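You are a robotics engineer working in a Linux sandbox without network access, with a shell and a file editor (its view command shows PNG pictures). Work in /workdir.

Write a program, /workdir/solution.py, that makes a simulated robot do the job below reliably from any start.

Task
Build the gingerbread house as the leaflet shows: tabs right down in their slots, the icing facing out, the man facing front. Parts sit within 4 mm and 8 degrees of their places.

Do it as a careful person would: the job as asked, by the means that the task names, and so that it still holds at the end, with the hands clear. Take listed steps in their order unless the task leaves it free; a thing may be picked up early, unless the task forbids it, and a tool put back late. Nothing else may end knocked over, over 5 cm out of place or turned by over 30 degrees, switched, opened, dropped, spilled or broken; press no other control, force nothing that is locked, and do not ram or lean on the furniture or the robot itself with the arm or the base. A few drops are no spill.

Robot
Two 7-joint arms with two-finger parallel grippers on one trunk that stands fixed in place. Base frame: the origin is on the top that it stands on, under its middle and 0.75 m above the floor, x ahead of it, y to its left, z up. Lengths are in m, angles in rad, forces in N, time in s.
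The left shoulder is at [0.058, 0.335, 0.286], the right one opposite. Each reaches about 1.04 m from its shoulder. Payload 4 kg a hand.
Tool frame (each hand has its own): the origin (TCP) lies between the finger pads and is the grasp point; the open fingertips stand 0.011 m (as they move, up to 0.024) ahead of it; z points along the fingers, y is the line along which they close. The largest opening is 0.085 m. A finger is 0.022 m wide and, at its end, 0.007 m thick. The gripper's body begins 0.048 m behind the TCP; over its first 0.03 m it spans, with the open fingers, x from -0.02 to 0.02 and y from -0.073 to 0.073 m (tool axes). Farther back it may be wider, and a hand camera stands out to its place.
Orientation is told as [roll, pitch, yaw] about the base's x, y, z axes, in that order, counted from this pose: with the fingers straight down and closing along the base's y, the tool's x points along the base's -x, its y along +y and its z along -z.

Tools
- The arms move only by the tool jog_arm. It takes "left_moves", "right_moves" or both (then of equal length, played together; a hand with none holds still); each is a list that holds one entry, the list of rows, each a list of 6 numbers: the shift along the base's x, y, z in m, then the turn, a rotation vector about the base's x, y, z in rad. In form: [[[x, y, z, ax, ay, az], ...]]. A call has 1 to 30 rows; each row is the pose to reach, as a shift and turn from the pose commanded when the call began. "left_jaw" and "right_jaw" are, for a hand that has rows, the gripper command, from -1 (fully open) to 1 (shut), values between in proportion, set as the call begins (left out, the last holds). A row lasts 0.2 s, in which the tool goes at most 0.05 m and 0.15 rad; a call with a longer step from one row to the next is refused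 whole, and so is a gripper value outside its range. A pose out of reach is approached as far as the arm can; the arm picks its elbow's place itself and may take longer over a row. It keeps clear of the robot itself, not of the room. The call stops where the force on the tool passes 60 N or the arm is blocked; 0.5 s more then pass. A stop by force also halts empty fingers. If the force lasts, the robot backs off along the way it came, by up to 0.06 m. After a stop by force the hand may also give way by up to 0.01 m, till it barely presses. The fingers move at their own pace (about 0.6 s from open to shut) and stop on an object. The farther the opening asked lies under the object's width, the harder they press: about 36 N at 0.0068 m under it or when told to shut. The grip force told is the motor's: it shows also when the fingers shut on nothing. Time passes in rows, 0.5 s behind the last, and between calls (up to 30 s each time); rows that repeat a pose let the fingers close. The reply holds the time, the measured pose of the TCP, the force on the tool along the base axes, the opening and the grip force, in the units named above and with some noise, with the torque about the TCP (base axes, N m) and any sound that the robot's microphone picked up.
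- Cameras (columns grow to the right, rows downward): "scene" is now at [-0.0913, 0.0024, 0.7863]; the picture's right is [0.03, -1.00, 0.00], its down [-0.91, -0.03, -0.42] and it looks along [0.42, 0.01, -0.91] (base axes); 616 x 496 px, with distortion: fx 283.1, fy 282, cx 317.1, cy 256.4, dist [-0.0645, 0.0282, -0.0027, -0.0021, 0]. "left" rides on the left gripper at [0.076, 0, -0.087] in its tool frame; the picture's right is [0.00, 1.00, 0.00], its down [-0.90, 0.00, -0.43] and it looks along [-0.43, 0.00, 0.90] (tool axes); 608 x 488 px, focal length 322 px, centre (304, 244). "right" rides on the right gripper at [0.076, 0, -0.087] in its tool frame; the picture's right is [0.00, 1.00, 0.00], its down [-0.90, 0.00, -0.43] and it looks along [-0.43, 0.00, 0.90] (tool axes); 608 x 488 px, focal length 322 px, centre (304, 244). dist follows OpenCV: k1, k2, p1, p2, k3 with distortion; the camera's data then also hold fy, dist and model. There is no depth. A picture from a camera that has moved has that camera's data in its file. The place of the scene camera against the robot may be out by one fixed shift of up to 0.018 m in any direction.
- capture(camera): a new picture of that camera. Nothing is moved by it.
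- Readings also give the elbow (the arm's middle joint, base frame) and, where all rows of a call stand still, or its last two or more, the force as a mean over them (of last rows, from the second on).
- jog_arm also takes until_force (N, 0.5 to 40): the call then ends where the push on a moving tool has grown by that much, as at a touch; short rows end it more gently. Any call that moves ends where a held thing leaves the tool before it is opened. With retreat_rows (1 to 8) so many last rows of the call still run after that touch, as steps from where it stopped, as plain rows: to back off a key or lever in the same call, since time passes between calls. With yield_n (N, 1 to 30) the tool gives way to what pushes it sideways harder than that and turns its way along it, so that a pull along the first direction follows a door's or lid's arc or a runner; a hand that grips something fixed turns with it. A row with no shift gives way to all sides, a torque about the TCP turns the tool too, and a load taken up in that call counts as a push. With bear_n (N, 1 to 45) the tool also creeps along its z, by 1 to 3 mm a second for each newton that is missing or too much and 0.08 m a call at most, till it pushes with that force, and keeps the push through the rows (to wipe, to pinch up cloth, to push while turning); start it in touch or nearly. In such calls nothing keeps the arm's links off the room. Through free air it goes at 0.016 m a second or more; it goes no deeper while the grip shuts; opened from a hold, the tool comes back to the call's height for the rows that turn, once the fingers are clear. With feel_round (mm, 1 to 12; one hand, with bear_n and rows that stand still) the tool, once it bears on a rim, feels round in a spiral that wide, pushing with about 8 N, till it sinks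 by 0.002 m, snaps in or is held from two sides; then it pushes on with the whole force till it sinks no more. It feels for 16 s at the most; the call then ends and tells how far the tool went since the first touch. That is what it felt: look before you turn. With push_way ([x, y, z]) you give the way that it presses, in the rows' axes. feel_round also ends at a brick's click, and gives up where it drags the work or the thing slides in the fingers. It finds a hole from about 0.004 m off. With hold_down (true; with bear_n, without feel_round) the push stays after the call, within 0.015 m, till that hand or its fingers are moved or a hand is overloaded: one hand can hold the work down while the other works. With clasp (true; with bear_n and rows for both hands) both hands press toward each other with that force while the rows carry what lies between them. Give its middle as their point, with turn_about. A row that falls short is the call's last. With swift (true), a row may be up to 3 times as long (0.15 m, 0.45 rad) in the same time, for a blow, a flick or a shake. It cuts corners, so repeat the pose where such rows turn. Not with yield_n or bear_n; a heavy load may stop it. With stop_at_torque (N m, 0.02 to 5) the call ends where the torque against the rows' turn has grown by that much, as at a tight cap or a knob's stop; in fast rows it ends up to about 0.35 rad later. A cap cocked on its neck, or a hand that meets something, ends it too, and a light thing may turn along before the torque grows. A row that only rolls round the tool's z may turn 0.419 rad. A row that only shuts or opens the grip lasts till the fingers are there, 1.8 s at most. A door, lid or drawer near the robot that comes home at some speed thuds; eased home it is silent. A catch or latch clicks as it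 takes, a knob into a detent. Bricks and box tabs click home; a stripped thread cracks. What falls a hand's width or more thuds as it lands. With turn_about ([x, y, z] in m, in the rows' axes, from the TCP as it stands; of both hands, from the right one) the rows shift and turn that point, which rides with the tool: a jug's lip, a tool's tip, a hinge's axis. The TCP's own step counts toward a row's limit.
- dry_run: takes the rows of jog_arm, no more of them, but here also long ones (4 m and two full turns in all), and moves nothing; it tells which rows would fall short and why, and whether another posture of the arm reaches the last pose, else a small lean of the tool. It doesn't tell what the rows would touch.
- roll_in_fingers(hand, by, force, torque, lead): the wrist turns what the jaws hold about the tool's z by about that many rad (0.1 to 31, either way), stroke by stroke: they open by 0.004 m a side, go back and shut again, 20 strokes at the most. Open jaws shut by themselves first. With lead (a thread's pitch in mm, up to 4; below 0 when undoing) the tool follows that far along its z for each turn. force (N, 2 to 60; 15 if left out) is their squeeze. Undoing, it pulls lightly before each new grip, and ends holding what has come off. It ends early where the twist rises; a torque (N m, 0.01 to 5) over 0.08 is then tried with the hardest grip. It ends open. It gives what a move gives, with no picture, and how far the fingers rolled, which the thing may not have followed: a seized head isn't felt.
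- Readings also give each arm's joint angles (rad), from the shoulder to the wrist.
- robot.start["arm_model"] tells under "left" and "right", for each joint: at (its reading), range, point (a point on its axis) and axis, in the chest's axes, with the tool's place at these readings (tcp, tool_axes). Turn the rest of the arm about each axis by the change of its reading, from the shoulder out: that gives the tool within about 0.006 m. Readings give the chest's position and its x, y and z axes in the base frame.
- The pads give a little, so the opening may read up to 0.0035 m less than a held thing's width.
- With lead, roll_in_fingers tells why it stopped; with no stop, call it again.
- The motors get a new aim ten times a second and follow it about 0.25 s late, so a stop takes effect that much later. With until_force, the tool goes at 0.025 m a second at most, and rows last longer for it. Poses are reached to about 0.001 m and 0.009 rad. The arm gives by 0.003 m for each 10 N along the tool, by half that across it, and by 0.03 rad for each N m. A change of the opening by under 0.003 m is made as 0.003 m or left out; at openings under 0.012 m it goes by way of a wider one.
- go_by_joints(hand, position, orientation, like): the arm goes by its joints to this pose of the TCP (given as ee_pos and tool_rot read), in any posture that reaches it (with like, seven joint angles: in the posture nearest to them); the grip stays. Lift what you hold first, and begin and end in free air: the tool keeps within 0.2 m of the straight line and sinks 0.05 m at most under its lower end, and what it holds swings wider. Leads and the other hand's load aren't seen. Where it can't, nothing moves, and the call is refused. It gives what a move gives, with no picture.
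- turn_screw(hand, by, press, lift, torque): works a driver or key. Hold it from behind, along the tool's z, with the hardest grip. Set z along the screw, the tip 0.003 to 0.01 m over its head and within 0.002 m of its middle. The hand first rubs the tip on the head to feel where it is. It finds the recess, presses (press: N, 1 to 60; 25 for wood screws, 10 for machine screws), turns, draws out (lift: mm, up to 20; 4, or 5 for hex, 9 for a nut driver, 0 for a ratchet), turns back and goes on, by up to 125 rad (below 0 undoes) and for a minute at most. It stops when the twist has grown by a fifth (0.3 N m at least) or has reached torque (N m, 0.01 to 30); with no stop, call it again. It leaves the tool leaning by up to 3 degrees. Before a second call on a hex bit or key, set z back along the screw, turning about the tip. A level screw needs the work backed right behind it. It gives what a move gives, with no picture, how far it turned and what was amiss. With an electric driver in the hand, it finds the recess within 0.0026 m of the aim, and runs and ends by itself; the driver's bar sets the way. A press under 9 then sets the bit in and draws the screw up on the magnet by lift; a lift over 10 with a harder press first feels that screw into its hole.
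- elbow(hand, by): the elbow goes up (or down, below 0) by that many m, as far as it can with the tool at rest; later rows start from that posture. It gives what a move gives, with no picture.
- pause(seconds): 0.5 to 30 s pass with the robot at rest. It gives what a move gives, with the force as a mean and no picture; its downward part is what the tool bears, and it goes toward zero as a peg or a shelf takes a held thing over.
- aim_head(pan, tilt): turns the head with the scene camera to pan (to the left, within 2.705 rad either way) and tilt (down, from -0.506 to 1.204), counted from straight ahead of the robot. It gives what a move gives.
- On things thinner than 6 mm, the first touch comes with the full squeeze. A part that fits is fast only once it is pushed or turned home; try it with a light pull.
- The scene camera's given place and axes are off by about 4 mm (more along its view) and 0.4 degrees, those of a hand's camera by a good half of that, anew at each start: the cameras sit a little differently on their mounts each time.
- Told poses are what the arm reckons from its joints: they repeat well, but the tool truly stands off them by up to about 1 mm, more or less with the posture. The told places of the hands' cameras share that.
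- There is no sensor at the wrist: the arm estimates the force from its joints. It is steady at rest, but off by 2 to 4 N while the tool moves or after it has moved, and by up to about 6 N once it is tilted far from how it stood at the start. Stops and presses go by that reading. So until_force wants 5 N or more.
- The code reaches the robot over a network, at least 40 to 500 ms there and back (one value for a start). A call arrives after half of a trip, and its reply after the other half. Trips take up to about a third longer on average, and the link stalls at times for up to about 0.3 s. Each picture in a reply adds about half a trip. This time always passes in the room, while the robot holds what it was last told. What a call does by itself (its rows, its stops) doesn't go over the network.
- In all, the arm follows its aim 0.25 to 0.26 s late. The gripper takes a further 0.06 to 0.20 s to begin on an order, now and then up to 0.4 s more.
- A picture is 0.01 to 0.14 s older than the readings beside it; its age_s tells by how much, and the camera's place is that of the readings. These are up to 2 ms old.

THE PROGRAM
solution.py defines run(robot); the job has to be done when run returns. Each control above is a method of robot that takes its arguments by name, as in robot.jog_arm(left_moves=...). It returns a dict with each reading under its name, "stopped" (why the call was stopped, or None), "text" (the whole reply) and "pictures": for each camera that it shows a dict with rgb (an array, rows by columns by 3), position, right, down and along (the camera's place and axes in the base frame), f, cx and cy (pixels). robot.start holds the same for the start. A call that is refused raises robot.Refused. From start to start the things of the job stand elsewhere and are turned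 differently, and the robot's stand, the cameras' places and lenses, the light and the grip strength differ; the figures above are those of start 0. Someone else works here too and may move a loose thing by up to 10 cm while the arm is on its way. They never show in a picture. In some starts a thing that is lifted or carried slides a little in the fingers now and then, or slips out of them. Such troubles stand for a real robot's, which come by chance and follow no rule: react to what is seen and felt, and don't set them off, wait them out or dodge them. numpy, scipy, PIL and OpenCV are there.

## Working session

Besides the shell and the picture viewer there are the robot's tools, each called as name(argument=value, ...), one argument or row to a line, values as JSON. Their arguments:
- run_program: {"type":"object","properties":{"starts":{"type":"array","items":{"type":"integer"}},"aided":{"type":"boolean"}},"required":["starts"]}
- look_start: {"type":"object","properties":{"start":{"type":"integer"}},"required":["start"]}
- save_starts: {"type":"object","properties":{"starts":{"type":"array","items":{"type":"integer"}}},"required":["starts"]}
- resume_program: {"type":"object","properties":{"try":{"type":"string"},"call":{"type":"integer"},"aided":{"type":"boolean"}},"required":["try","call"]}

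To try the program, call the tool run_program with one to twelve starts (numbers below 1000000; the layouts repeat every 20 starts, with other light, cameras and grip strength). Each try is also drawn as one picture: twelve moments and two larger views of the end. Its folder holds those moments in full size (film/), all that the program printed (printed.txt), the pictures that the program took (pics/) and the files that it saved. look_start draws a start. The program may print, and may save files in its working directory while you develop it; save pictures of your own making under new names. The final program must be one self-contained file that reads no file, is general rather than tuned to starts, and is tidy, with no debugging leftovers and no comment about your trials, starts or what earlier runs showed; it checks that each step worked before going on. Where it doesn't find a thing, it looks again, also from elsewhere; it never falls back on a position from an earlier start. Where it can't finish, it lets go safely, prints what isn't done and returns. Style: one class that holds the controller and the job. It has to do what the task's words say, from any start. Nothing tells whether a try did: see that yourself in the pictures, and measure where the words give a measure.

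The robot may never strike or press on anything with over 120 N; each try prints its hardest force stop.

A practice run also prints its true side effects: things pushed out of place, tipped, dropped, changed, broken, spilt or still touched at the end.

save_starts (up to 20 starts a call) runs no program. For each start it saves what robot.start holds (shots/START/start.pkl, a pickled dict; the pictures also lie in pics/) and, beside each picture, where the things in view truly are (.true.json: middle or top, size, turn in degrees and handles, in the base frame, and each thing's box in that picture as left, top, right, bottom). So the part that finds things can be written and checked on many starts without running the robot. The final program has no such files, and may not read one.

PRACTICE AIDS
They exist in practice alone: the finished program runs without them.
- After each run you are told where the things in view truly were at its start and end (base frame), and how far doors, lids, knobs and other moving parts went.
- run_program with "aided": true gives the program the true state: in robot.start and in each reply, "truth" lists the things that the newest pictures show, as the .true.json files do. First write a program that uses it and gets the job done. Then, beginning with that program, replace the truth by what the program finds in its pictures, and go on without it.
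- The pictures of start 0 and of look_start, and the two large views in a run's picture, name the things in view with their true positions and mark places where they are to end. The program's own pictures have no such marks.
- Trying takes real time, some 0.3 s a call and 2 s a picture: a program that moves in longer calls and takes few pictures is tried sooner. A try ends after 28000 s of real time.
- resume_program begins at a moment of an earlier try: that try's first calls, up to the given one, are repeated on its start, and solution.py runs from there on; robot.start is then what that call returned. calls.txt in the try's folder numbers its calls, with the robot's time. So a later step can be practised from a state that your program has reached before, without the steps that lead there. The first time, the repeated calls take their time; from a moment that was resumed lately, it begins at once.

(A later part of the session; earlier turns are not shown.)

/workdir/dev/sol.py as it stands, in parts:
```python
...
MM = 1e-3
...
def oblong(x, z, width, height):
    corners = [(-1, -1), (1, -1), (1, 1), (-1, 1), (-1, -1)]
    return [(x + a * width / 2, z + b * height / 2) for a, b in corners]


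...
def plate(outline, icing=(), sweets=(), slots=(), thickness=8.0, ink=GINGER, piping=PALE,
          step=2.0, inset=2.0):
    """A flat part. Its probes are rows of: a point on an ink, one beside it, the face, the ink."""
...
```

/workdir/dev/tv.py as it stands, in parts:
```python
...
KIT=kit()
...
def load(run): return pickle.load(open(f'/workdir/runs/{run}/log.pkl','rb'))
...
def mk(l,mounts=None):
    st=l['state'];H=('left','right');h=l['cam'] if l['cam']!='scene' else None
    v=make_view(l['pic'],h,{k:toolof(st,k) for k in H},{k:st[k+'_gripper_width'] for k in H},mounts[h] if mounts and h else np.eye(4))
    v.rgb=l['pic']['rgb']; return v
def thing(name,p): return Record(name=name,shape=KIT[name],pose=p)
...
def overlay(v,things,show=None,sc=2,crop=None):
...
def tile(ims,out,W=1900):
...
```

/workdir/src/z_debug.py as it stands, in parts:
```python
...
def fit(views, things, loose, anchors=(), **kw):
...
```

View /workdir/runs/011_start100/film.png

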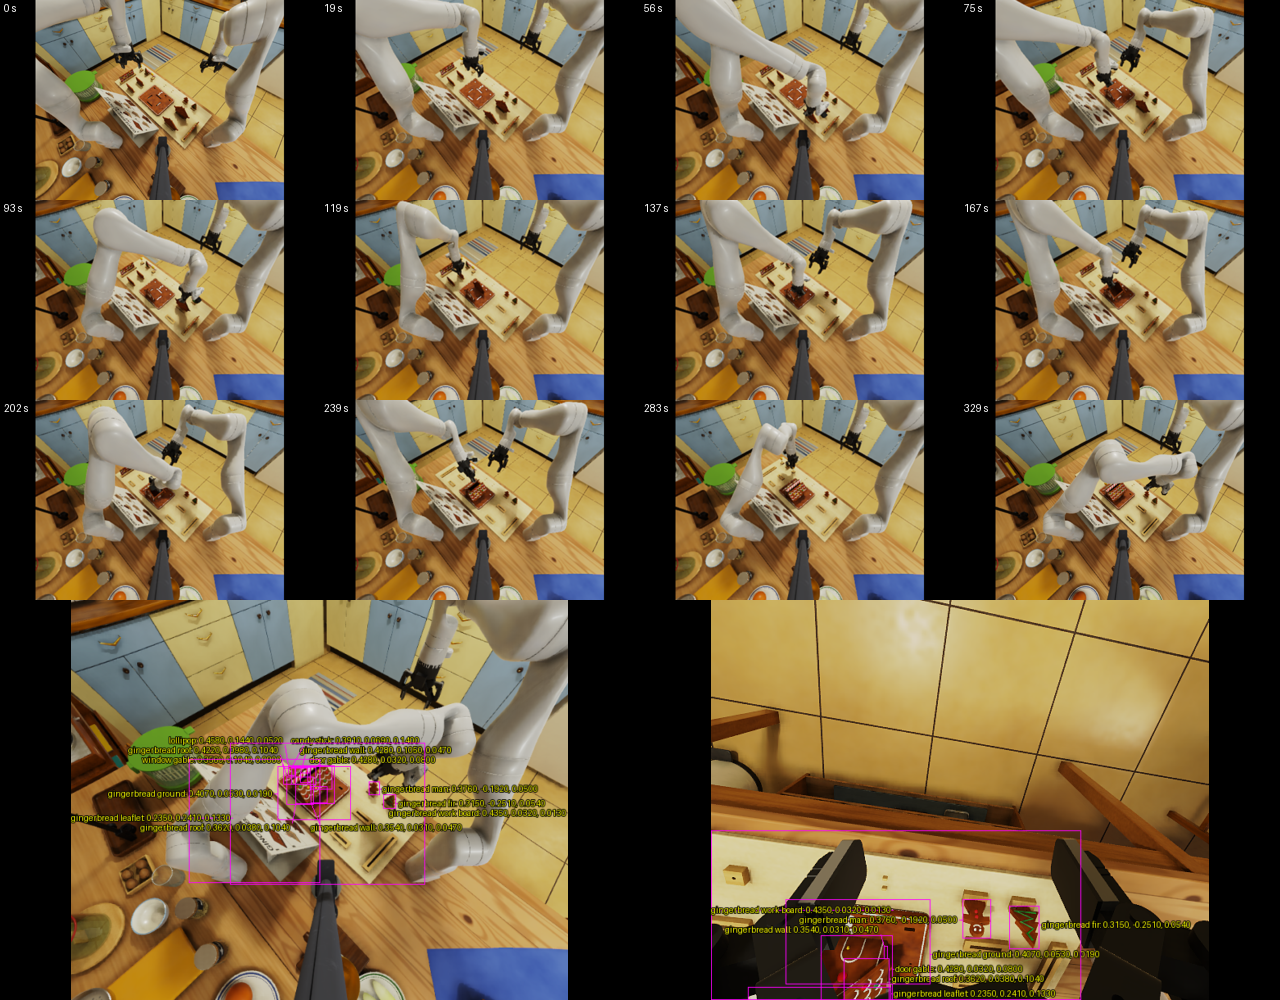

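```bash
cd /workdir && cat runs/011_start100/printed.txt | cut -c1-220 | head -150
```

```text
1 1.3 jog 2  [423.8 178.3 353.9] F [0.1, 0.0, 0.0] w 0.0851 0.1 
2 2.6 aim 0  [423.7 178.3 354. ] F [0.0, -0.1, 0.0] w 0.0851 0.0  jL [-0.   0.2 -0.5  1.5  0.1  1.5  2.6] jR [ 0.6  0.4  1.   1.5 -0.3  1.4 -2.8]
4 11.7 go_ 0  [411.7  60.  257.6] F [0.7, -0.5, 0.3] w 0.0851 0.1  jL [ 0.6  0.4 -0.1  1.6  0.   1.2 -0. ] jR [ 0.6  0.4  1.   1.5 -0.3  1.4 -2.8]
  fit 0 [1] ground m 0.96/820 moved [ 0.11 -2.94 -0.52  0.04  0.06 -0.  ] at [407.95  55.2   20.94 -84.9  -35.12  35.14]
  fit 1 [1] ground m 0.54/461 moved [-0.11 -2.76  0.49 -0.01  0.04  0.  ] at [ 407.92   55.23   20.76  -41.74  100.88 -100.86]
6 19.2 go_ 0  [  6.    0.8 230.8] F [0.7, -0.3, 0.4] w 0.0851 0.0  jL [ 0.6  0.4 -0.1  1.6  0.   1.2 -0. ] jR [-0.   0.6 -0.1  1.1  0.1  1.4 -0.7]
7 22.6 jog 13  [100.3 -10.5 199.7] F [-1.1, -0.8, -2.1] w 0.0851 0.1  jL [ 0.2  0.5 -0.4  1.5  0.2  1.2  1.5] jR [-0.   0.8 -0.2  1.1 -0.6  1.4 -1.5]
10 26.6 jog 12  [ -0.1  39.9 240.5] F [1.1, 1.0, 0.0] w 0.0851 0.0  jL [ 0.5  0.3 -0.2  1.7  0.1  1.2  0.1] jR [ 0.1  0.9 -0.2  0.9 -0.3  1.7 -1.2]
13 30.6 jog 12  [-99.8  19.7 220.1] F [0.8, 0.8, -0.6] w 0.0851 0.1  jL [ 0.9  0.3  0.   1.7 -0.   1.2 -1.5] jR [-0.1  0.7 -0.2  1.2 -0.2  1.7 -0.9]
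  fit 2 [1, 2, 3, 4, 5, 6, 7] ground m 0.88/4721 moved [-2.13  0.23 -0.37  0.01  0.02  0.01] at [ -2.13  -0.37  -6.23 -89.99   0.02  -0.  ]
  fit 3 [1, 2, 3, 4, 5, 6, 7] ground m 0.88/4723 moved [-0.06 -0.03  0.03  0.01 -0.03  0.01] at [ -2.19  -0.34  -6.2  -89.98   0.01   0.03]
  fit 4 [1, 2, 3, 4, 5, 6, 7] ground m 0.88/4713 moved [-0.01 -0.01  0.    0.01 -0.01  0.01] at [ -2.21  -0.34  -6.19 -89.97   0.01   0.04]
  fit 5 [1, 2, 3, 4, 5, 6, 7] ground m 0.88/4715 moved [-0.01 -0.01  0.    0.01 -0.    0.01] at [ -2.21  -0.34  -6.19 -89.97   0.02   0.05]
  fit 6 [1, 2, 3, 4, 5, 6, 7] door gable m 0.75/1038 moved [ 0.09  0.79 -0.17 -0.2  -0.04 -0.01] at [-239.91  -35.21  -12.17   -0.2    -0.04   -0.01]
search door gable 0.67 2.73
  fit 7 [1, 2, 3, 4, 5, 6, 7] window gable m 0.77/1530 moved [ 0.11 -2.14 -0.02  0.12  0.16 -0.09] at [-239.89   89.86  -12.02    0.12    0.16   -0.09]
search window gable 0.44 2.84
  fit 8 [1, 2, 3, 4, 5, 6, 7] roof m 0.70/1045 moved [-0.36  0.25 -0.01  0.06 -0.12 -0.28] at [364.25  24.36 -12.01  -0.05  -0.14 -90.28]
search roof 0.7 4.11
  fit 9 [1, 2, 3, 4, 5, 6, 7] roof m 0.69/836 moved [ 0.27 -0.31 -0.2   0.19  0.36  0.27] at [-379.69   24.27  -12.2    -0.13    0.43   90.27]
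search roof 0.63 1.83
  fit 10 [1, 2, 3, 4, 5, 6, 7] wall m 0.73/724 moved [ 1.89  1.36 -0.55  0.73  0.19  0.47] at [229.89 -14.64 -12.55   0.73   0.19   0.47]
search wall 0.66 0.86
  fit 11 [1, 2, 3, 4, 5, 6, 7] wall m 0.70/1144 moved [ 1.36  2.06 -0.51  0.55  0.5   0.58] at [229.36  90.06 -12.51   0.55   0.5    0.58]
search wall 0.56 0.85
  fit 12 [1, 2, 3, 4, 5, 6, 7] fir m 0.64/156 moved [ 0.22 -1.77 -0.32  0.14 -0.19  0.92] at [-280.22 -150.23  -12.32   -0.3    -0.22 -179.08]
search fir 0.38 0.79
  fit 13 [1, 2, 3, 4, 5, 6, 7] fir m 0.51/152 moved [-0.09  0.35 -0.02  0.6   0.05  2.27] at [ 279.91 -139.65  -12.02    0.6     0.05    2.27]
search fir 0.3 0.76
  fit 14 [1, 2, 3, 4, 5, 6, 7] man m 0.57/320 moved [ 1.1  -2.22 -0.39 -0.82  0.24  0.12] at [-194.9  -150.22  -12.39   -0.82    0.24    0.12]
search man 0.47 0.6
  fit 15 [1, 2, 3, 4, 5, 6, 7] lollipop m 0.33/126 moved [ 2.7  -0.05 -0.1   0.21 -0.45  0.62] at [ 194.7  -140.05  -12.1     0.21   -0.45    0.62]
search lollipop 0.39 0.23
  fit 16 [1, 2, 3, 4, 5, 6, 7] lollipop m 0.36/47 moved [ 1.   -1.63  0.01  0.05  0.18 -0.06] at [ 361.63 -139.    -11.99   -0.1     0.18   89.94]
search lollipop 0.36 0.22
  fit 17 [1, 2, 3, 4, 5, 6, 7] candy stick m 0.12/51 moved [-0.81  0.27 -0.05 -0.04  1.27  1.45] at [ 260.77 -176.35  -12.05   -1.94    0.04  175.44]
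search candy stick 0.21 0.19
===== window gable call 15
plan window gable [  0.    0.  121.5   0.    0.    0. ] gaps [39.5 55.1]
16 49.5 jog 28  [-239.5   89.3  164.9] F [2.3, 2.3, -0.5] w 0.0168 0.0  jL [ 0.8  0.4 -0.7  1.8  0.3  1.   0.8] jR [-0.1  0.6 -0.1  1.1  0.1  1.4 -0.7]
  fit 18 [8] window gable m 0.77/180 moved [-0.71 -0.63  0.   -0.19  0.08  0.2 ] at [-240.61   89.23  -12.02   -0.07    0.23    0.11]
18 53.0 jog 8 U [-239.9   89.6  109.7] F [0.1, 1.5, 0.3] w 0.0168 0.0 
19 54.3 jog 2  [-239.9   89.7  109.5] F [0.0, 1.5, 0.2] w 0.008 0.2 
20 55.7 jog 3  [-239.7   89.8  129.9] F [0.0, -0.2, -1.6] w 0.008 0.8 
21 63.2 jog 30  [  0.1  71.5 131.2] F [-1.6, -0.4, -1.4] w 0.008 0.8  jL [ 0.8  0.3  0.2  2.  -0.1  0.8 -1.4] jR [ 0.2  0.8 -0.3  1.1 -0.4  1.6 -1.2]
  cams 19 [ 0.23  0.18  0.08 -0.   -0.   -0.04] [ 0.05  0.24  0.28 -0.    0.04 -0.  ]
  fit 20 [9, 10] window gable m 0.64/202 moved [ 2.18  0.31  2.24  0.25 -2.36  0.06] off [ 0.54  0.62 16.03  0.09 -0.57  0.14]
24 66.7 jog 6 U [ -1.2  72.2 113.8] F [-1.3, -1.3, 0.7] w 0.0108 0.1 
  cams 21 [ 0.5   0.38  0.22 -0.01 -0.   -0.04] [-0.01  0.18 -0.01 -0.01  0.03 -0.01]
  fit 22 [11, 12] window gable m 0.69/198 moved [ 0.08  0.43  1.2   0.11 -0.23 -0.04] off [ 0.    0.46 -0.32  0.15 -0.05  0.1 ]
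27 69.1 jog 1  [ -1.2  72.1 113.7] F [-1.3, -1.2, 0.6] w 0.0131 0.2 
28 70.9 jog 5  [ -1.1  72.4 174.2] F [0.9, -0.3, 1.1] w 0.0131 0.0 
  fit 23 [13, 14] window gable m 0.57/256 moved [-0.07  0.57 -0.3   0.41  0.07 -0.09] off [-0.07  0.57 -0.3   0.41  0.07 -0.09]
31 75.2 jog 13  [  0.2  72.1 171.3] F [-1.6, 1.5, -0.6] w 0.0 32.8  jL [ 0.5  0.3 -0.2  1.9  0.1  1.   0.1] jR [ 0.2  0.8 -0.3  1.1 -0.4  1.6 -1.2]
32 78.8 jog 16 U [ -0.4  70.7 134.4] F [0.0, 0.3, 0.7] w 0.0 32.6 stopped in row 15 (left hand): the force on the tool changed by as much as was asked; the commanded pose now lies on the row's line, as far along as the t
33 80.4 jog 4  [ -0.3  71.5 133.6] F [0.3, 0.1, 6.1] w 0.0 32.4 
34 81.5 jog 1  [  0.6  73.3 170.3] F [0.0, -1.0, 0.0] w 0.0 32.4 
  TRUTH window gable [-0.1  -0.36 -1.88] -135.0 0 [0.015, 0.144]
===== door gable call 35
plan door gable [  0.    0.  121.5   0.    0.    0. ] gaps [39.5  45.48]
36 87.2 jog 19  [-239.8  -34.2  164.3] F [-0.8, 0.6, -0.3] w 0.0168 0.0  jL [ 0.9  0.6 -0.5  1.4  0.3  1.2  0.9] jR [-0.1  0.6 -0.1  1.1  0.1  1.4 -0.7]
  fit 24 [16] door gable m 0.78/180 moved [-0.45 -0.04  0.01  0.25 -0.02 -0.  ] at [-240.36  -35.25  -12.16    0.04   -0.06   -0.01]
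38 90.7 jog 8 U [-240.2  -34.8  109.1] F [1.6, -0.8, 0.7] w 0.0168 0.0 
39 92.0 jog 2  [-240.2  -34.9  109.3] F [0.8, -1.4, 0.7] w 0.0071 28.5 
40 93.4 jog 3  [-240.6  -34.7  129.3] F [-0.3, 1.2, -2.1] w 0.0071 28.2 
41 97.7 jog 14  [  0.1 -28.  131.4] F [1.4, 1.8, -0.7] w 0.0071 27.6  jL [ 0.4  0.6 -0.5  1.6  0.3  1.   1.4] jR [ 0.1  1.  -0.2  0.8 -0.3  1.7 -1.2]
  cams 25 [ 0.13  0.3  -0.12 -0.   -0.   -0.03] [ 0.08  0.11 -0.01 -0.01  0.   -0.02]
  fit 26 [17, 18] door gable m 0.77/403 moved [ 0.61 -0.36  0.06 -0.17 -0.12 -0.11] off [ 0.21  0.01 18.27 -0.13 -0.06 -0.35]
44 100.8 jog 6 U [  0.2 -28.3 112.9] F [0.3, 0.2, 1.3] w 0.0071 27.4 stopped in row 6 (left hand): the force on the tool changed by as much as was asked; the commanded pose now lies on the row's line, as far along as the
  cams 27 [ 0.02  0.35 -0.04  0.    0.   -0.03] [ 0.2   0.49  0.02 -0.03  0.01 -0.  ]
  fit 28 [19, 20] door gable m 0.71/348 moved [ 0.05 -0.42  0.19 -0.24 -0.15 -0.13] off [ 0.44 -0.6  -0.11 -0.37 -0.21  0.04]
47 102.9 jog 1  [  0.1 -28.2 112.9] F [0.3, 0.3, 0.4] w 0.0124 0.0 
48 104.7 jog 5  [  0.5 -28.4 173.5] F [-0.7, 0.0, 0.7] w 0.0124 0.0 
  fit 29 [21, 22] door gable m 0.72/502 moved [ 0.42 -0.51 -0.34 -0.41 -0.12  0.39] off [ 0.42 -0.51 -0.34 -0.41 -0.12  0.39]
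  TRUTH door gable [-0.04 -2.18 -1.76] 45.0 0 [0.015, 0.144]
===== wall call 50
plan wall [  0.    0.   69.5   0.    0.  180. ] gaps [36.   14.68]
51 113.1 jog 30  [230.5 -16.2 162.8] F [-1.5, 0.5, 0.4] w 0.0163 0.0  jL [ 0.4  0.6  0.3  1.3 -0.2  1.2 -0.9] jR [-0.   0.6 -0.1  1.1  0.1  1.4 -0.7]
52 114.2 jog 2  [230.5 -16.9 111.6] F [-0.4, -0.3, 0.3] w 0.0163 0.0 
  fit 30 [23] wall m 0.88/126 moved [-0.03  0.29 -0.04 -0.1   0.03 -0.82] at [229.85 -14.34 -12.58   0.63   0.22  -0.35]
54 117.7 jog 8 U [230.  -15.4  56.6] F [-0.3, 0.2, 1.8] w 0.0163 0.1 
55 119.0 jog 2  [230.  -15.5  56.6] F [-0.2, 0.2, 1.8] w 0.008 2.6 
56 120.4 jog 3  [230.5 -15.6  77.2] F [-2.1, 1.0, -3.1] w 0.008 2.5 
57 124.5 jog 16  [-159.9   22.5  144. ] F [-1.9, 0.1, 0.6] w 0.008 2.1  jL [ 1.2  0.4  0.2  1.8 -0.1  0.9 -1.7] jR [ 0.   0.7 -0.3  1.3 -0.3  1.7 -0.9]
  cams 31 [ 0.35  0.22 -0.26 -0.01  0.02 -0.  ] [ 0.55 -0.29 -0.28  0.03  0.03  0.  ]
  fit 32 [24, 25] wall m 0.88/287 moved [-0.39 -0.03  0.07 -0.38 -0.02  0.02] at [-159.95   22.3    75.13   -0.35    0.07    0.07]
60 129.6 jog 17  [-50.8  22.4 132.7] F [-1.4, -0.9, 1.2] w 0.008 2.5  jL [ 0.7  0.4 -0.2  1.8  0.1  0.9 -0.1] jR [ 0.1  0.7 -0.2  1.2 -0.4  1.5 -1.1]
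  cams 33 [-0.17  0.08 -0.39  0.01 -0.   -0.03] [ 0.12  0.24  0.13 -0.02  0.01  0.02]
  fit 34 [26, 27] wall m 0.84/122 moved [-0.18 -0.15 -0.61 -0.14 -0.19  0.01] at [-50.54  23.06  63.32  -0.24  -0.14 -90.21]
63 135.3 jog 20 U [-51.4  21.3  59.9] F [0.1, -0.7, -1.7] w 0.008 2.7  jL [ 0.7  0.6 -0.2  1.9  0.2  0.7 -0.1] jR [ 0.1  0.7 -0.2  1.2 -0.4  1.5 -1.1]
  cams 35 [ 0.19 -0.17 -0.47  0.    0.01 -0.03] [-0.    0.14 -0.   -0.01  0.    0.  ]
  fit 36 [28, 29] wall m 0.77/24 moved [-0.22  0.   -0.08 -0.    0.14 -0.05] off [ 0.25  0.26 -1.27  0.03 -0.11 -0.26]
66 137.4 jog 1  [-51.4  21.1  59.9] F [0.3, -1.0, -1.9] w 0.0129 0.2 
67 139.3 jog 5  [-52.6  20.5 120.1] F [-1.0, 0.7, -0.1] w 0.0129 0.1 
68 142.8 jog 14  [-100.    22.1  170.1] F [0.9, 0.2, 0.4] w 0.0129 0.1  jL [ 0.5  0.4 -0.6  1.7  0.3  1.   1. ] jR [ 0.1  0.7 -0.2  1.2 -0.4  1.5 -1.1]
  fit 37 [30, 31] wall m 0.78/220 moved [ 0.63  1.45 -1.73  1.13 -0.41 -0.42] off [ 0.63  1.45 -1.73  1.13 -0.41 -0.42]
  TRUTH gingerbread wall [-2.08 -0.63 -2.21] -45.0 0 [0.015, 0.078]
===== wall call 70
plan wall [ 0.   0.  69.5  0.   0.   0. ] gaps [36.   14.58]
71 147.3 jog 14  [229.9  89.7 111.8] F [-0.4, -0.9, -0.3] w 0.0168 0.1  jL [-0.2  0.6 -0.5  1.7  0.3  0.9  1.9] jR [-0.   0.6 -0.1  1.1  0.   1.4 -0.6]
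  fit 38 [32] wall m 0.86/124 moved [-0.12  0.84 -0.04  0.08  0.08 -0.47] at [229.23  90.89 -12.54   0.62   0.58   0.11]
73 150.8 jog 8 U [229.3  90.   56.8] F [-0.7, 1.2, 1.7] w 0.0168 0.0 
74 152.3 jog 2  [229.4  90.   57.2] F [-0.7, 1.1, 2.0] w 0.008 1.7 
75 153.7 jog 3  [230.  90.  77.] F [-0.5, -0.2, -3.1] w 0.008 1.4 
76 156.4 jog 10  [159.5  22.3 144.3] F [-1.1, 1.2, 1.6] w 0.008 1.5  jL [-0.   0.6 -0.5  1.6  0.3  1.   1.8] jR [ 0.1  0.9 -0.2  1.1 -0.6  1.4 -1.5]
  cams 39 [-0.22  0.26 -0.05 -0.   -0.01  0.01] [-0.36  0.    0.75  0.04 -0.01  0.  ]
  fit 40 [33, 34] wall m 0.91/291 moved [ 0.95 -0.35 -0.39 -0.19 -0.36  0.14] at [161.29  22.47  74.25  -0.02  -0.42   0.36]
79 161.6 jog 17  [ 50.4  21.1 134. ] F [-0.9, -0.3, -0.3] w 0.008 1.6  jL [ 0.4  0.5 -0.1  1.8  0.1  0.9  0.2] jR [ 0.2  0.9 -0.2  1.  -0.4  1.6 -1.3]
  cams 41 [ 0.31 -0.25 -0.17  0.02  0.    0.01] [-0.17  0.16 -0.18 -0.01  0.    0.01]
  fit 42 [35, 36] wall m 0.66/110 moved [ 0.07 -0.51 -0.2  -0.33 -0.01 -0.1 ] at [51.34 22.03 63.8  -0.16 -0.39 89.98]
82 167.2 jog 20 U [50.6 20.8 60.7] F [-1.0, 0.2, 1.8] w 0.008 1.8  jL [ 0.4  0.6 -0.1  1.9  0.1  0.7  0.2] jR [ 0.2  0.9 -0.2  1.  -0.4  1.6 -1.3]
  cams 43 [ 0.15 -0.06 -0.22  0.01  0.   -0.  ] [-0.11  0.28  0.01 -0.02  0.01  0.  ]
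  fit 44 [37, 38] wall m 0.73/24 moved [ 0.48  0.02  0.2  -0.   -0.24  0.23] off [-0.05  0.17 -1.07  0.06  0.01  0.17]
85 169.3 jog 1  [50.6 20.7 60.6] F [-1.0, 0.0, 1.8] w 0.0129 0.1 
86 171.2 jog 5  [ 51.2  21.9 121. ] F [-2.9, 0.2, 0.4] w 0.0129 0.2 
87 174.8 jog 14  [100.5  22.1 169.8] F [-0.4, -0.5, -0.2] w 0.0129 0.1  jL [ 0.6  0.4  0.2  1.7 -0.1  1.  -0.9] jR [ 0.2  0.9 -0.2  1.  -0.4  1.6 -1.3]
  fit 45 [39, 40] wall m 0.58/134 moved [-0.4   1.73 -1.69  1.27 -0.29 -0.07] off [-0.4   1.73 -1.69  1.27 -0.29 -0.07]
  TRUTH gingerbread wall [ 0.57 -0.57 -2.14] 135.0 0 [0.015, 0.078]
===== roof call 89
plan roof [ 8.   0.  84.5  0.   0.   0. ] gaps [39.5  21.51]
90 180.1 jog 18  [-379.3   32.9  127.5] F [-0.9, 0.4, 0.8] w 0.0156 0.1  jL [ 1.3  0.7 -0.2  1.4  0.2  1.  -0.8] jR [-0.   0.6 -0.1  1.1  0.1  1.4 -0.7]
  fit 46 [41] roof m 0.92/97 moved [ 0.17  0.05  0.02 -0.   -0.25 -0.33] at [-379.73   24.44  -12.18    0.06    0.23   89.94]
92 183.5 jog 8 U [-379.2   32.9   71.7] F [-2.2, -0.9, 0.9] w 0.0156 0.0 
93 184.9 jog 2  [-379.3   32.8   71.9] F [-2.2, -1.3, 1.0] w 0.0069 4.4 
94 186.3 jog 3  [-379.3   32.5   92.5] F [0.3, -0.6, 0.2] w 0.0069 4.2 
95 191.9 jog 20  [168.2  22.3 159.1] F [0.7, 0.9, -1.7] w 0.0069 4.7  jL [-0.1  0.6 -0.7  1.6  0.4  1.1  1.7] jR [ 0.1  0.9 -0.2  1.1 -0.6  1.4 -1.4]
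  cams 47 [ 0.08  0.17 -0.02 -0.01  0.   -0.  ] [ 0.02  0.49  0.02 -0.02  0.02  0.  ]
  fit 48 [42, 43] roof m 0.81/493 moved [ 0.52 -0.16 -0.46  0.07  0.01  0.08] at [160.58  22.45  74.64   0.18  -0.04   0.21]
98 198.4 jog 19  [ 14.5  29.8 141.5] F [1.7, 0.1, -2.6] w 0.0069 4.0  jL [ 1.1  0.5  0.   1.9  0.7  1.1 -0.7] jR [ 0.2  0.9 -0.2  0.9 -0.4  1.6 -1.3]
  cams 49 [ 0.01 -0.55  0.19  0.01 -0.01 -0.02] [-0.34 -0.03  0.12  0.01  0.    0.02]
  fit 50 [44, 45] roof m 0.63/99 moved [ 0.79 -0.15 -0.26 -0.   -0.42 -0.03] off [  1.2  -14.77  18.41   5.13  -0.56  -0.16]
101 201.7 jog 8 U [ 10.2  29.  114.4] F [-0.7, 0.5, -1.6] w 0.0069 4.3 
  cams 51 [ 0.04 -0.2   0.35 -0.01 -0.01 -0.  ] [-0.45  0.04  0.17 -0.   -0.01  0.02]
  fit 52 [46, 47] roof m 0.62/182 moved [ 0.56 -0.52 -0.33 -0.51 -0.05  0.03] off [-0.1  -0.14 -0.26  0.63  0.06 -0.04]
104 203.7 jog 1  [ 10.3  29.1 114.2] F [-0.7, 0.7, -2.1] w 0.0115 0.0 
105 205.6 jog 5  [-27.9  29.9 161. ] F [0.0, 0.8, -2.2] w 0.0115 0.0 
106 209.4 jog 15  [100.3  21.8 170.4] F [-2.0, 0.4, -0.4] w 0.0115 0.0  jL [ 0.5  0.4  0.1  1.7 -0.1  1.  -1. ] jR [ 0.2  0.9 -0.2  0.9 -0.4  1.6 -1.3]
  fit 53 [48, 49] roof m 0.67/381 moved [-0.79 -0.58  0.24  0.13  0.13  0.33] off [-0.79 -0.58  0.24  0.13  0.13  0.33]
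  TRUTH gingerbread roof [ 1.74 -1.22  0.16] 135.0 40 [0.071, 0.136]
===== roof call 108
plan roof [  8.    0.   84.5   0.    0.  180. ] gaps [39.13 -1.02]
109 214.8 jog 18  [363.8  16.7 127.6] F [0.4, 0.2, -2.0] w 0.0156 0.0  jL [-0.1  0.8 -0.1  1.2  0.1  1.2  0.7] jR [-0.   0.6 -0.1  1.1  0.1  1.4 -0.6]
  fit 54 [50] roof m 0.86/82 moved [-1.22  0.34 -0.02 -0.24 -0.26  0.32] at [364.6   25.58 -12.03  -0.44  -0.16 -89.97]
111 218.3 jog 8 U [365.1  18.2  72.3] F [0.2, 2.0, -0.6] w 0.0156 0.2 
112 219.6 jog 2  [365.2  18.1  72.5] F [0.3, 2.1, -0.4] w 0.0069 6.0 
113 221.0 jog 3  [364.5  17.5  92.2] F [0.9, 2.0, -2.7] w 0.0069 4.9 
114 226.5 jog 20  [-151.6   22.2  158.9] F [-1.2, 0.2, 0.6] w 0.0069 5.0  jL [ 1.4  0.4  0.5  1.8 -0.3  1.  -1.6] jR [ 0.   0.8 -0.3  1.3 -0.3  1.7 -0.9]
  cams 55 [ 0.03 -0.05  0.03 -0.   -0.   -0.  ] [-0.19  0.03 -0.05  0.01  0.01 -0.02]
  fit 56 [51, 52] roof m 0.72/479 moved [ 0.64 -0.18  0.87 -0.31  0.42 -0.  ] at [-158.83   21.91   75.3    -0.38    0.36    0.33]
117 232.1 jog 19  [-18.5  15.9 144.1] F [-0.4, -1.0, 1.2] w 0.0069 5.1  jL [ 0.4  0.6  0.   1.7 -0.6  1.2  0.8] jR [ 0.1  0.8 -0.2  1.2 -0.4  1.6 -1.1]
```

```bash
cd /workdir && for r in runs/011*; do echo $r; awk '/^=====/{name=$2; n=0} / jog 2 /&&prev~/ U /{printf "%s:%s/%s ", name, $(NF-1), $NF} {prev=$0} END{print ""}' $r/printed.txt; done; grep -l "left the tool" runs/*/printed.txt; grep -B6 -A1 "left the tool" runs/009*/printed.txt | cut -c1-260 | head -30
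```

```text
runs/011_start100
window:0.008/0.2 door:0.0071/28.5 wall:0.008/2.6 wall:0.008/1.7 roof:0.0069/4.4 roof:0.0069/6.0 candy:0.0161/8.4 lollipop:0.0097/3.0 lollipop:0.0092/0.0 
runs/011_start102
window:0.0081/0.9 door:0.0067/26.3 wall:0.0076/4.5 wall:0.0081/2.8 roof:0.0067/5.0 roof:0.0067/5.4 candy:0.0157/5.9 lollipop:0.01/0.1 lollipop:0.01/1.8 
runs/011_start103
window:0.0081/1.7 door:0.0075/18.4 wall:0.0075/18.0 wall:0.0081/1.1 roof:0.0068/2.0 roof:0.0068/3.8 candy:0.0144/1.5 lollipop:0.0096/3.2 lollipop:0.01/1.6 
runs/011_start105
window:0.0081/0.7 door:0.0076/23.8 wall:0.0081/0.9 wall:0.0081/1.0 roof:0.0067/1.4 roof:0.0067/2.9 candy:0.016/5.1 lollipop:0.0095/3.7 lollipop:0.0101/1.9 
runs/011_start107
window:0.0081/0.9 door:0.0072/25.6 wall:0.0081/0.7 wall:0.0081/1.3 roof:0.0072/0.6 roof:0.0067/3.5 candy:0.0151/4.4 lollipop:0.0099/0.1 lollipop:measured/one 
runs/011_start109
window:0.0077/4.4 door:0.0077/21.0 wall:0.0079/1.2 wall:0.0079/1.4 roof:0.0068/2.9 roof:0.0068/3.8 candy:0.0161/5.4 lollipop:0.0099/2.2 lollipop:0.0099/1.2 
runs/009_start108/printed.txt
runs/011_start107/printed.txt
runs/009_start108/printed.txt-111 203.8 jog 2  [52.2 25.2 78.8] F [3.8, -1.7, 2.3] w 0.0081 3.3  left joints allow a turn about the tool's z of: [3.84, -4.363]
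runs/009_start108/printed.txt-112 205.0 jog 2  [52.7 27.  78. ] F [4.1, -2.6, 1.6] w 0.0081 3.4  left joints allow a turn about the tool's z of: [3.84, -4.363]
runs/009_start108/printed.txt-113 206.2 jog 2  [52.3 26.1 78.4] F [2.6, -1.9, 0.1] w 0.0081 3.4  left joints allow a turn about the tool's z of: [3.84, -4.363]
runs/009_start108/printed.txt-114 207.4 jog 2  [52.5 26.2 78.5] F [2.3, -1.8, 0.3] w 0.0081 2.7  left joints allow a turn about the tool's z of: [3.84, -4.363]
runs/009_start108/printed.txt-  cams 46 [ 0.93  0.66  0.14 -0.03 -0.   -0.  ] [-0.72  0.4   0.31 -0.01 -0.01  0.01]
runs/009_start108/printed.txt-  fit 47 [42, 43] wall m 0.40/33 moved [-0.   -0.15  0.   -0.08  0.    0.03] off [ 0.22  0.12 15.04  0.03 -0.26 -0.09]
runs/009_start108/printed.txt:117 210.5 jog 8 U [52.  26.8 63.1] F [1.9, -2.4, 1.8] w 0.0081 4.0 stopped in row 7 (left hand): the held thing left the tool; the commanded pose is now the measured one left joints allow a turn about the tool's z of: [3.84, -4.36
runs/009_start108/printed.txt-  cams 48 [ 0.87  0.63 -0.03 -0.    0.01 -0.  ] [-0.69  0.4   0.35 -0.01 -0.    0.02]
--
runs/009_start108/printed.txt-127 226.2 jog 3  [-379.7   33.9  101.1] F [0.6, 0.2, 3.0] w 0.0217 0.0  left joints allow a turn about the tool's z of: [0.524, -2.793]
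runs/009_start108/printed.txt-128 228.4 jog 7 U [-379.1   33.    72.1] F [0.6, -0.8, 1.2] w 0.0217 0.1  left joints allow a turn about the tool's z of: [0.698, -2.793]
runs/009_start108/printed.txt-129 229.8 jog 2  [-379.1   33.    72.2] F [0.5, -0.7, 1.3] w 0.0071 0.3  left joints allow a turn about the tool's z of: [0.698, -2.793]
runs/009_start108/printed.txt-130 231.1 jog 2  [-379.1   33.    72.2] F [0.6, -0.7, 1.1] w 0.0071 0.0  left joints allow a turn about the tool's z of: [0.698, -2.793]
runs/009_start108/printed.txt-131 232.5 jog 2  [-379.2   33.    72.1] F [0.3, -0.5, 1.0] w 0.0056 28.5  left joints allow a turn about the tool's z of: [0.698, -2.793]
runs/009_start108/printed.txt-132 234.1 jog 4  [-379.    33.5   92.7] F [0.9, -3.7, -1.1] w 0.0056 28.4  left joints allow a turn about the tool's z of: [0.698, -2.793]
runs/009_start108/printed.txt:133 236.1 jog 21  [-228.9   31.3  225.7] F [2.5, -2.3, 0.5] w 0.0065 0.0 stopped in row 7 (left hand): the held thing left the tool; the commanded pose is now the measured one left joints allow a turn about the tool's z of: [4.189
runs/009_start108/printed.txt-Traceback (most recent call last):
```

```bash
cd /workdir && for r in runs/011*; do echo $r; grep -A3 -h "cams" $r/printed.txt | grep "  fit" | grep -v "off \[.*\]$XXX" >/dev/null; awk '/^=====/{name=$2; n=0} /cams/{n++; getline; if(n==1){sub(/.*moved/,""); sub(/(at|off).*/,""); printf "  %s %s\n", name, $0}}' $r/printed.txt | awk '{gsub(/[\[\]]/," "); m=0; for(i=2;i<=NF;i++){v=$i<0?-$i:$i; if(v>m)m=v}; if(m>1.6) print}'; done; python3 - <<'E'
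import json
d=json.load(open('/workdir/shots/0/pics/000_scene.true.json'))
print(type(d))
for t in (d if isinstance(d,list) else d.get('things',d)): print(t)
E
```

```text
runs/011_start100
  window    2.18  0.31  2.24  0.25 -2.36  0.06  
runs/011_start102
  lollipop    0.46 -0.   -2.04 -0.   -0.46 -0.    
runs/011_start103
  candy    0.26 -0.4  -2.39 -0.03 -0.2  -0.2   
  lollipop   -0.43 -0.12  2.14 -0.17  2.49  0.01  
runs/011_start105
  candy   -2.01  0.09 -2.16  0.01 -0.    0.09  
  lollipop   -0.73 -0.14  1.03  0.01 -1.78 -0.04  
runs/011_start107
  roof    0.23 -0.07 -1.84 -0.   -0.77 -0.06  
  candy   -0.09  0.34  1.37  0.07 -2.96 -0.43  
  lollipop   -0.75 -0.69 -1.76 -0.33  1.42  0.    
runs/011_start109
  candy   -1.99 -0.11 -2.22 -0.01 -0.39 -0.01  
  lollipop   -0.85 -0.83  0.41 -0.42  1.92  0.01  
  lollipop    0.22 -0.03 -1.86 -0.    0.01 -0.01  
<class 'dict'>
{'name': 'door gable', 'centre': [0.263, -0.143, 0.076], 'size': [0.149, 0.011, 0.128], 'yaw': 45.0, 'tilt': 0, 'foot_top_z': [0.012, 0.141], 'box': [358, 229, 399, 267]}
{'name': 'window gable', 'centre': [0.173, -0.053, 0.076], 'size': [0.149, 0.008, 0.128], 'yaw': 45.0, 'tilt': 0, 'foot_top_z': [0.012, 0.141], 'box': [326, 257, 368, 296]}
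{'name': 'gingerbread wall', 'centre': [0.581, 0.204, 0.043], 'size': [0.09, 0.011, 0.062], 'yaw': 45.0, 'tilt': 0, 'foot_top_z': [0.012, 0.075], 'box': [257, 150, 278, 176]}
{'name': 'gingerbread wall', 'centre': [0.507, 0.278, 0.043], 'size': [0.09, 0.011, 0.062], 'yaw': 45.0, 'tilt': 0, 'foot_top_z': [0.012, 0.075], 'box': [231, 167, 253, 193]}
{'name': 'gingerbread fir', 'centre': [0.315, -0.251, 0.054], 'size': [0.052, 0.008, 0.084], 'yaw': 45.0, 'tilt': 0, 'foot_top_z': [0.012, 0.097], 'box': [404, 226, 420, 244]}
{'name': 'gingerbread fir', 'centre': [0.704, 0.152, 0.054], 'size': [0.052, 0.008, 0.084], 'yaw': 45.0, 'tilt': 0, 'foot_top_z': [0.012, 0.097], 'box': [281, 125, 292, 145]}
{'name': 'gingerbread man', 'centre': [0.376, -0.192, 0.05], 'size': [0.044, 0.011, 0.076], 'yaw': 45.0, 'tilt': 0, 'foot_top_z': [0.012, 0.088], 'box': [384, 208, 398, 226]}
{'name': 'gingerbread roof', 'centre': [0.121, -0.197, 0.05], 'size': [0.15, 0.01, 0.076], 'yaw': 135.0, 'tilt': 0, 'foot_top_z': [0.012, 0.088], 'box': [380, 275, 424, 320]}
{'name': 'gingerbread roof', 'centre': [0.646, 0.328, 0.05], 'size': [0.15, 0.01, 0.076], 'yaw': -45.0, 'tilt': 0, 'foot_top_z': [0.012, 0.088], 'box': [212, 128, 254, 165]}
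{'name': 'candy stick', 'centre': [0.713, 0.113, 0.02], 'size': [0.14, 0.016, 0.016], 'yaw': 42.0, 'tilt': 13, 'foot_top_z': [0.01, 0.029], 'box': [287, 129, 312, 153]}
{'name': 'lollipop', 'centre': [0.643, 0.092, 0.049], 'size': [0.028, 0.01, 0.074], 'yaw': 45.0, 'tilt': 0, 'foot_top_z': [0.012, 0.086], 'box': [298, 139, 306, 155]}
{'name': 'lollipop', 'centre': [0.76, 0.209, 0.049], 'size': [0.028, 0.01, 0.074], 'yaw': 45.0, 'tilt': 0, 'foot_top_z': [0.012, 0.086], 'box': [270, 115, 275, 131]}
{'name': 'gingerbread leaflet', 'centre': [0.235, 0.241, 0.133], 'size': [0.42, 0.193, 0.265], 'yaw': 45.0, 'tilt': 0, 'foot_top_z': [0.0, 0.265], 'box': [148, 172, 318, 336]}
{'name': 'gingerbread ground', 'centre': [0.407, 0.053, 0.019], 'size': [0.25, 0.2, 0.014], 'yaw': 45.0, 'tilt': 0, 'foot_top_z': [0.012, 0.026], 'box': [263, 173, 360, 256]}
{'name': 'gingerbread work board', 'centre': [0.435, 0.032, 0.013], 'size': [0.86, 0.35, 0.026], 'yaw': 45.0, 'tilt': 0, 'foot_top_z': [0.0, 0.026], 'box': [201, 116, 458, 343]}
```

```bash
cd /workdir && python3 - <<'E'
import pickle
for s in (100,102,103,105,107,109):
    L=pickle.load(open(f'runs/011_start{s}/log.pkl','rb'))
    last={}
    for l in L:
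        for t in l['truth'] or []:
            if 'gable' in t['name']: last[t['name']]=(t['size'],t['tilt'],t['centre'],t['yaw'],t['foot_top_z'])
    print(s,last)
E
for r in runs/010*; do echo $r; awk '/^=====/{name=$2; n=0} / jog 2 /&&prev~/ U /{printf "%s:%s/%s ", name, $(NF-1), $NF} {prev=$0} END{print ""}' $r/printed.txt; done; sed -n 1,12p runs/011_start100/calls.txt | cut -c1-300; grep -n -A22 "===== lollipop" runs/011_start109/printed.txt | cut -c1-200
```

```text
100 {'door gable': ([0.149, 0.011, 0.128], 0, [0.428, 0.032, 0.08], 45.0, [0.015, 0.144]), 'window gable': ([0.149, 0.008, 0.128], 0, [0.356, 0.104, 0.08], -135.0, [0.015, 0.144])}
102 {'door gable': ([0.149, 0.011, 0.128], 13, [0.436, 0.023, 0.079], 45.0, [0.015, 0.143]), 'window gable': ([0.149, 0.008, 0.128], 1, [0.355, 0.105, 0.08], -135.0, [0.015, 0.144])}
103 {'door gable': ([0.149, 0.011, 0.128], 0, [0.428, 0.031, 0.08], 45.0, [0.015, 0.144]), 'window gable': ([0.149, 0.008, 0.128], 0, [0.356, 0.104, 0.08], -135.0, [0.015, 0.144])}
105 {'door gable': ([0.149, 0.011, 0.128], 1, [0.428, 0.032, 0.08], 45.0, [0.015, 0.144]), 'window gable': ([0.149, 0.008, 0.128], 0, [0.356, 0.104, 0.08], -135.0, [0.015, 0.144])}
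107 {'door gable': ([0.149, 0.011, 0.128], 0, [0.463, 0.067, 0.079], 45.0, [0.015, 0.144]), 'window gable': ([0.149, 0.008, 0.128], 0, [0.391, 0.14, 0.079], -135.0, [0.015, 0.144])}
109 {'door gable': ([0.149, 0.011, 0.128], 0, [0.428, 0.032, 0.08], 45.0, [0.015, 0.144]), 'window gable': ([0.149, 0.008, 0.128], 0, [0.355, 0.104, 0.08], -135.0, [0.015, 0.144])}
runs/010_start104

runs/010_start107

runs/010_start108

1 1.3 s jog_arm
2 2.6 s aim_head
3 2.9 s capture
4 11.7 s go_by_joints
5 11.9 s capture
6 19.2 s go_by_joints
7 22.6 s jog_arm
8 22.9 s capture
9 23.3 s capture
10 26.6 s jog_arm
11 26.9 s capture
12 27.3 s capture
184:===== lollipop call 146
185-plan lollipop [  0.    0.   76.5   0.    0.  180. ] gaps [37.  25.2]
186-147 300.2 jog 20  [ 192.7 -141.8  119. ] F [1.2, -1.4, -0.4] w 0.0185 0.0  jL [ 0.6  0.9  0.6  1.  -0.5  1.4 -1. ] jR [-0.   0.6 -0.1  1.1  0.   1.4 -0.6]
187-  fit 70 [68] lollipop m 0.22/22 moved [ 1.51  0.23 -0.01 -0.03  0.1  -1.37] at [ 196.24 -139.61  -12.13    0.55   -0.47    2.25]
188-149 303.9 jog 8 U [ 195.7 -140.1   64.2] F [-0.1, 0.1, -0.3] w 0.0185 0.1 
189-150 305.3 jog 2  [ 195.7 -140.3   64.2] F [0.0, 0.2, -0.1] w 0.0099 2.2 
190-151 306.8 jog 3  [ 196.  -140.3   84.8] F [0.1, 0.0, -0.9] w 0.0097 2.4 
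191-152 311.1 jog 13  [103.5  30.5  82.7] F [0.5, -0.2, 0.6] w 0.0097 2.7  jL [ 0.8  0.6  0.6  1.8 -0.4  0.8 -0.8] jR [ 0.2  0.9 -0.2  1.  -0.5  1.5 -1.4]
192-  cams 71 [-0.46 -0.33 -0.12  0.01 -0.01 -0.01] [-0.57  0.42 -0.1  -0.03 -0.02  0.  ]
193-  fit 72 [69, 70] lollipop m 0.43/75 moved [-0.85 -0.83  0.41 -0.42  1.92  0.01] off [-1.42 -0.26 18.86 -0.59  1.96 -0.08]
194-155 314.5 jog 6 U [102.7  28.8  66.3] F [-0.8, -0.5, -0.2] w 0.0097 2.9 stopped in row 6 (left hand): the force on the tool changed by as much as was asked; the commanded pose now lies on the row'
195-  cams 73 [-0.36 -0.33 -0.37  0.01 -0.01 -0.  ] [-0.24  0.42  0.02 -0.02  0.    0.02]
196-  fit 74 [71, 72] lollipop m 0.41/57 moved [ 1.35  0.5   3.06  0.19 -1.02  0.01] off [ 1.53 -0.73  5.76  0.11 -0.78 -0.07]
197-158 316.9 jog 1  [102.1  30.   66.5] F [-0.8, -1.0, 0.5] w 0.0143 0.1 
198-159 318.8 jog 5  [100.4  29.7 126.6] F [-0.3, 0.6, -1.7] w 0.0143 0.1 
199-  fit 75 [73, 74] lollipop m 0.47/105 moved [-0.63  0.07  1.63 -0.37 -1.23 -0.8 ] off [-0.63  0.07  1.63 -0.37 -1.23 -0.8 ]
200-  TRUTH lollipop [ -1.39   0.61 -23.79] 45.0 1 [0.015, 0.089]
201:===== lollipop call 161
202-plan lollipop [ -7.12   0.    74.99 -37.42  -0.   176.07] gaps [33.   24.26]
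203-162 324.5 jog 14  [ 327.4 -141.6  113.4] F [-0.6, 0.0, -0.8] w 0.0185 0.2  jL [ 0.7  1.   0.7  1.  -0.2  1.1 -1. ] jR [-0.   0.6 -0.1  1.1  0.   1.4 -0.6]
204-  fit 76 [75] lollipop m 0.21/22 moved [ 2.13  0.96 -0.   -0.03  0.14 -0.75] at [ 359.25 -140.02  -12.      0.2     0.23    0.64]
205-164 328.2 jog 8 U [ 351.9 -140.3   62.5] F [-0.3, -0.8, 0.4] w 0.0185 0.1 
206-165 329.9 jog 2  [ 351.8 -140.3   62.5] F [-0.4, -0.8, 0.5] w 0.0099 1.2 
207-166 331.4 jog 3  [ 352.4 -140.1   83.4] F [0.4, 0.3, -2.8] w 0.0099 1.7 
208-167 336.6 jog 21  [-110.8   30.5   80.2] F [-0.4, -0.2, -0.2] w 0.0099 1.2  jL [ 1.7  0.7  0.8  1.8 -0.1  0.9 -1.7] jR [ 0.1  0.7 -0.2  1.4 -0.4  1.5 -1. ]
209-  cams 77 [ 0.4   0.36 -0.55 -0.02  0.01 -0.  ] [ 0.37  0.78 -0.04 -0.04  0.02 -0.  ]
210-  fit 78 [76, 77] lollipop m 0.47/85 moved [ 0.22 -0.03 -1.86 -0.    0.01 -0.01] off [ 0.88 -0.   16.47 -0.09 -0.05  0.06]
211-170 339.9 jog 6 U [-112.    30.2   63. ] F [0.1, -0.7, 2.9] w 0.0099 1.4 
212-  cams 79 [ 0.18 -0.01 -0.34 -0.02  0.01  0.02] [-0.04  0.06  0.08 -0.01 -0.    0.01]
213-  fit 80 [78, 79] lollipop m 0.21/28 moved [ 1.05  0.   -0.07  0.   -0.18 -0.  ] off [-15.96   0.07   2.14  -0.08   3.77   0.04]
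214-173 342.5 jog 1  [-112.    30.4   62.5] F [0.0, -0.8, 0.6] w 0.0147 0.0 
215-174 344.4 jog 5  [-136.7   31.   117.5] F [0.6, 0.8, -1.4] w 0.0147 0.0 
216-  fit 81 [80, 81] lollipop m 0.59/134 moved [ 0.92  0.92  1.53 -0.99 -5.01 -0.19] off [ 0.92  0.92  1.53 -0.99 -5.01 -0.19]
217-  TRUTH lollipop [ -2.28   0.98 -23.65] 45.0 6 [0.014, 0.09]
218-===== man call 176
219-plan man [-10.29  -1.4   78.16   0.   -36.     0.  ] gaps [24.08  2.5 ]
220-177 353.9 jog 30  [-200.1  -84.6  162.3] F [-0.8, 0.3, -0.2] w 0.0196 0.1  left hand out of reach, approached as far as the arm can: row 22 (row 22: the arm would meet the other arm; short by 0.00
221-Traceback (most recent call last):
222-  File "solution.py", line 997, in run
223-    _B.build()
```

```bash
cd /workdir && cat > dev/ov.py <<'E'
"""usage: ov.py out.png scale crop run:fit[:viewpos] ...  -> overlays of the loose thing(s) of logged fits"""
import sys; sys.path.insert(0,'/workdir/dev')
from tv import *
def things_of(snap):
    out=[]
    for s in snap:
        sh=KIT.get(s['name']) or plate(oblong(0,s['size'][5]/MM/2,2*s['size'][3]/MM,s['size'][5]/MM),thickness=24)
        out.append(Record(name=s['name'],shape=sh,pose=s['pose']))
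    return out
_c={}
def get(run):
    if run not in _c: _c[run]=load(run),pickle.load(open(f'/workdir/runs/{run}/fits.pkl','rb'))
    return _c[run]
def views_of(run,k,before=False):
    L,F=get(run); f=F['fits'][k]; vs=[]
    for i,c in zip(f['views'],f['cams0' if before else 'cams']):
        v=mk(L[i],F['mounts']); v.camera=c; vs.append(v)
    th=things_of(f['things0' if before else 'things'])
    return vs,th,[th[i[0]] for i,_,_ in f['loose'] if i]
if __name__=='__main__':
    ims=[]
    for a in sys.argv[4:]:
        p=a.split(':'); vs,th,lo=views_of(p[0],int(p[1]))
        for v in ([vs[int(p[2])]] if len(p)>2 else vs):
            ims.append(overlay(v,th,lo or None,int(sys.argv[2]),int(sys.argv[3]) or None))
    tile(ims,sys.argv[1],1500)
E
grep -h -A14 "===== candy" runs/011_start109/printed.txt | cut -c1-170;  python3 dev/ov.py /tmp/a.png 4 22 011_start109:70 011_start109:76 011_start109:72 011_start109:75 011_start109:81
```

```text
===== candy stick call 127
plan candy stick [  0.    0.   27.5   0.    0.  180. ] gaps [8.93 3.01]
128 267.9 jog 30  [ 139.2 -175.4  131.8] F [-0.5, -0.6, -1.2] w 0.0244 0.0  jL [ 0.7  1.   0.6  0.9 -0.5  1.4 -1.1] jR [-0.   0.6 -0.1  1.1  0.   1.4 -0.6]
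129 269.2 jog 2  [ 138.5 -176.7   70.7] F [-1.3, -0.2, -0.6] w 0.0244 0.1 
  fit 62 [59] candy stick m 0.16/50 moved [-4.09  0.3   0.01 -0.    0.21 -0.65] at [ 131.9  -176.13  -11.99   -0.01    0.21    5.35]
search candy stick 0.3 0.03
plan candy stick [  0.    0.   27.5   0.    0.  180. ] gaps [8.92 3.01]
131 273.1 jog 8 U [ 132.4 -176.    15.3] F [-0.1, 0.4, 0.6] w 0.0244 0.1 
132 274.5 jog 2  [ 132.2 -175.9   15.1] F [-0.1, 0.2, 0.6] w 0.0161 5.4 
133 276.0 jog 3  [ 132.1 -175.7   35.8] F [0.4, 0.5, -1.8] w 0.0161 6.2 
134 280.0 jog 12  [  0.2  21.8 166.9] F [-0.2, 0.3, -1.2] w 0.0156 5.3  jL [ 1.1  0.4  0.6  1.8 -0.3  1.  -1.2] jR [ 0.1  0.9 -0.2  0.9 -0.5  1.8 -1.2]
  cams 63 [ 0.03  0.06 -0.35 -0.01  0.01  0.01] [-0.1   0.33 -0.03 -0.01  0.    0.03]
  fit 64 [60, 61] candy stick m 0.16/90 moved [-1.99 -0.11 -2.22 -0.01 -0.39 -0.01] off [ -0.45   2.07  31.11  -0.21  -0.09 -89.65]
137 286.1 jog 15  [  0.2  19.1 157.6] F [0.3, -0.6, 1.2] w 0.0156 5.2  jL [ 0.8  0.4  0.2  1.8 -0.1  1.   0.2] jR [ 0.1  0.9 -0.2  0.9 -0.5  1.7 -1.2]
  cams 65 [-0.15 -0.02 -0.35  0.01 -0.03  0.01] [-0.17  0.26  0.35 -0.03  0.   -0.01]
```

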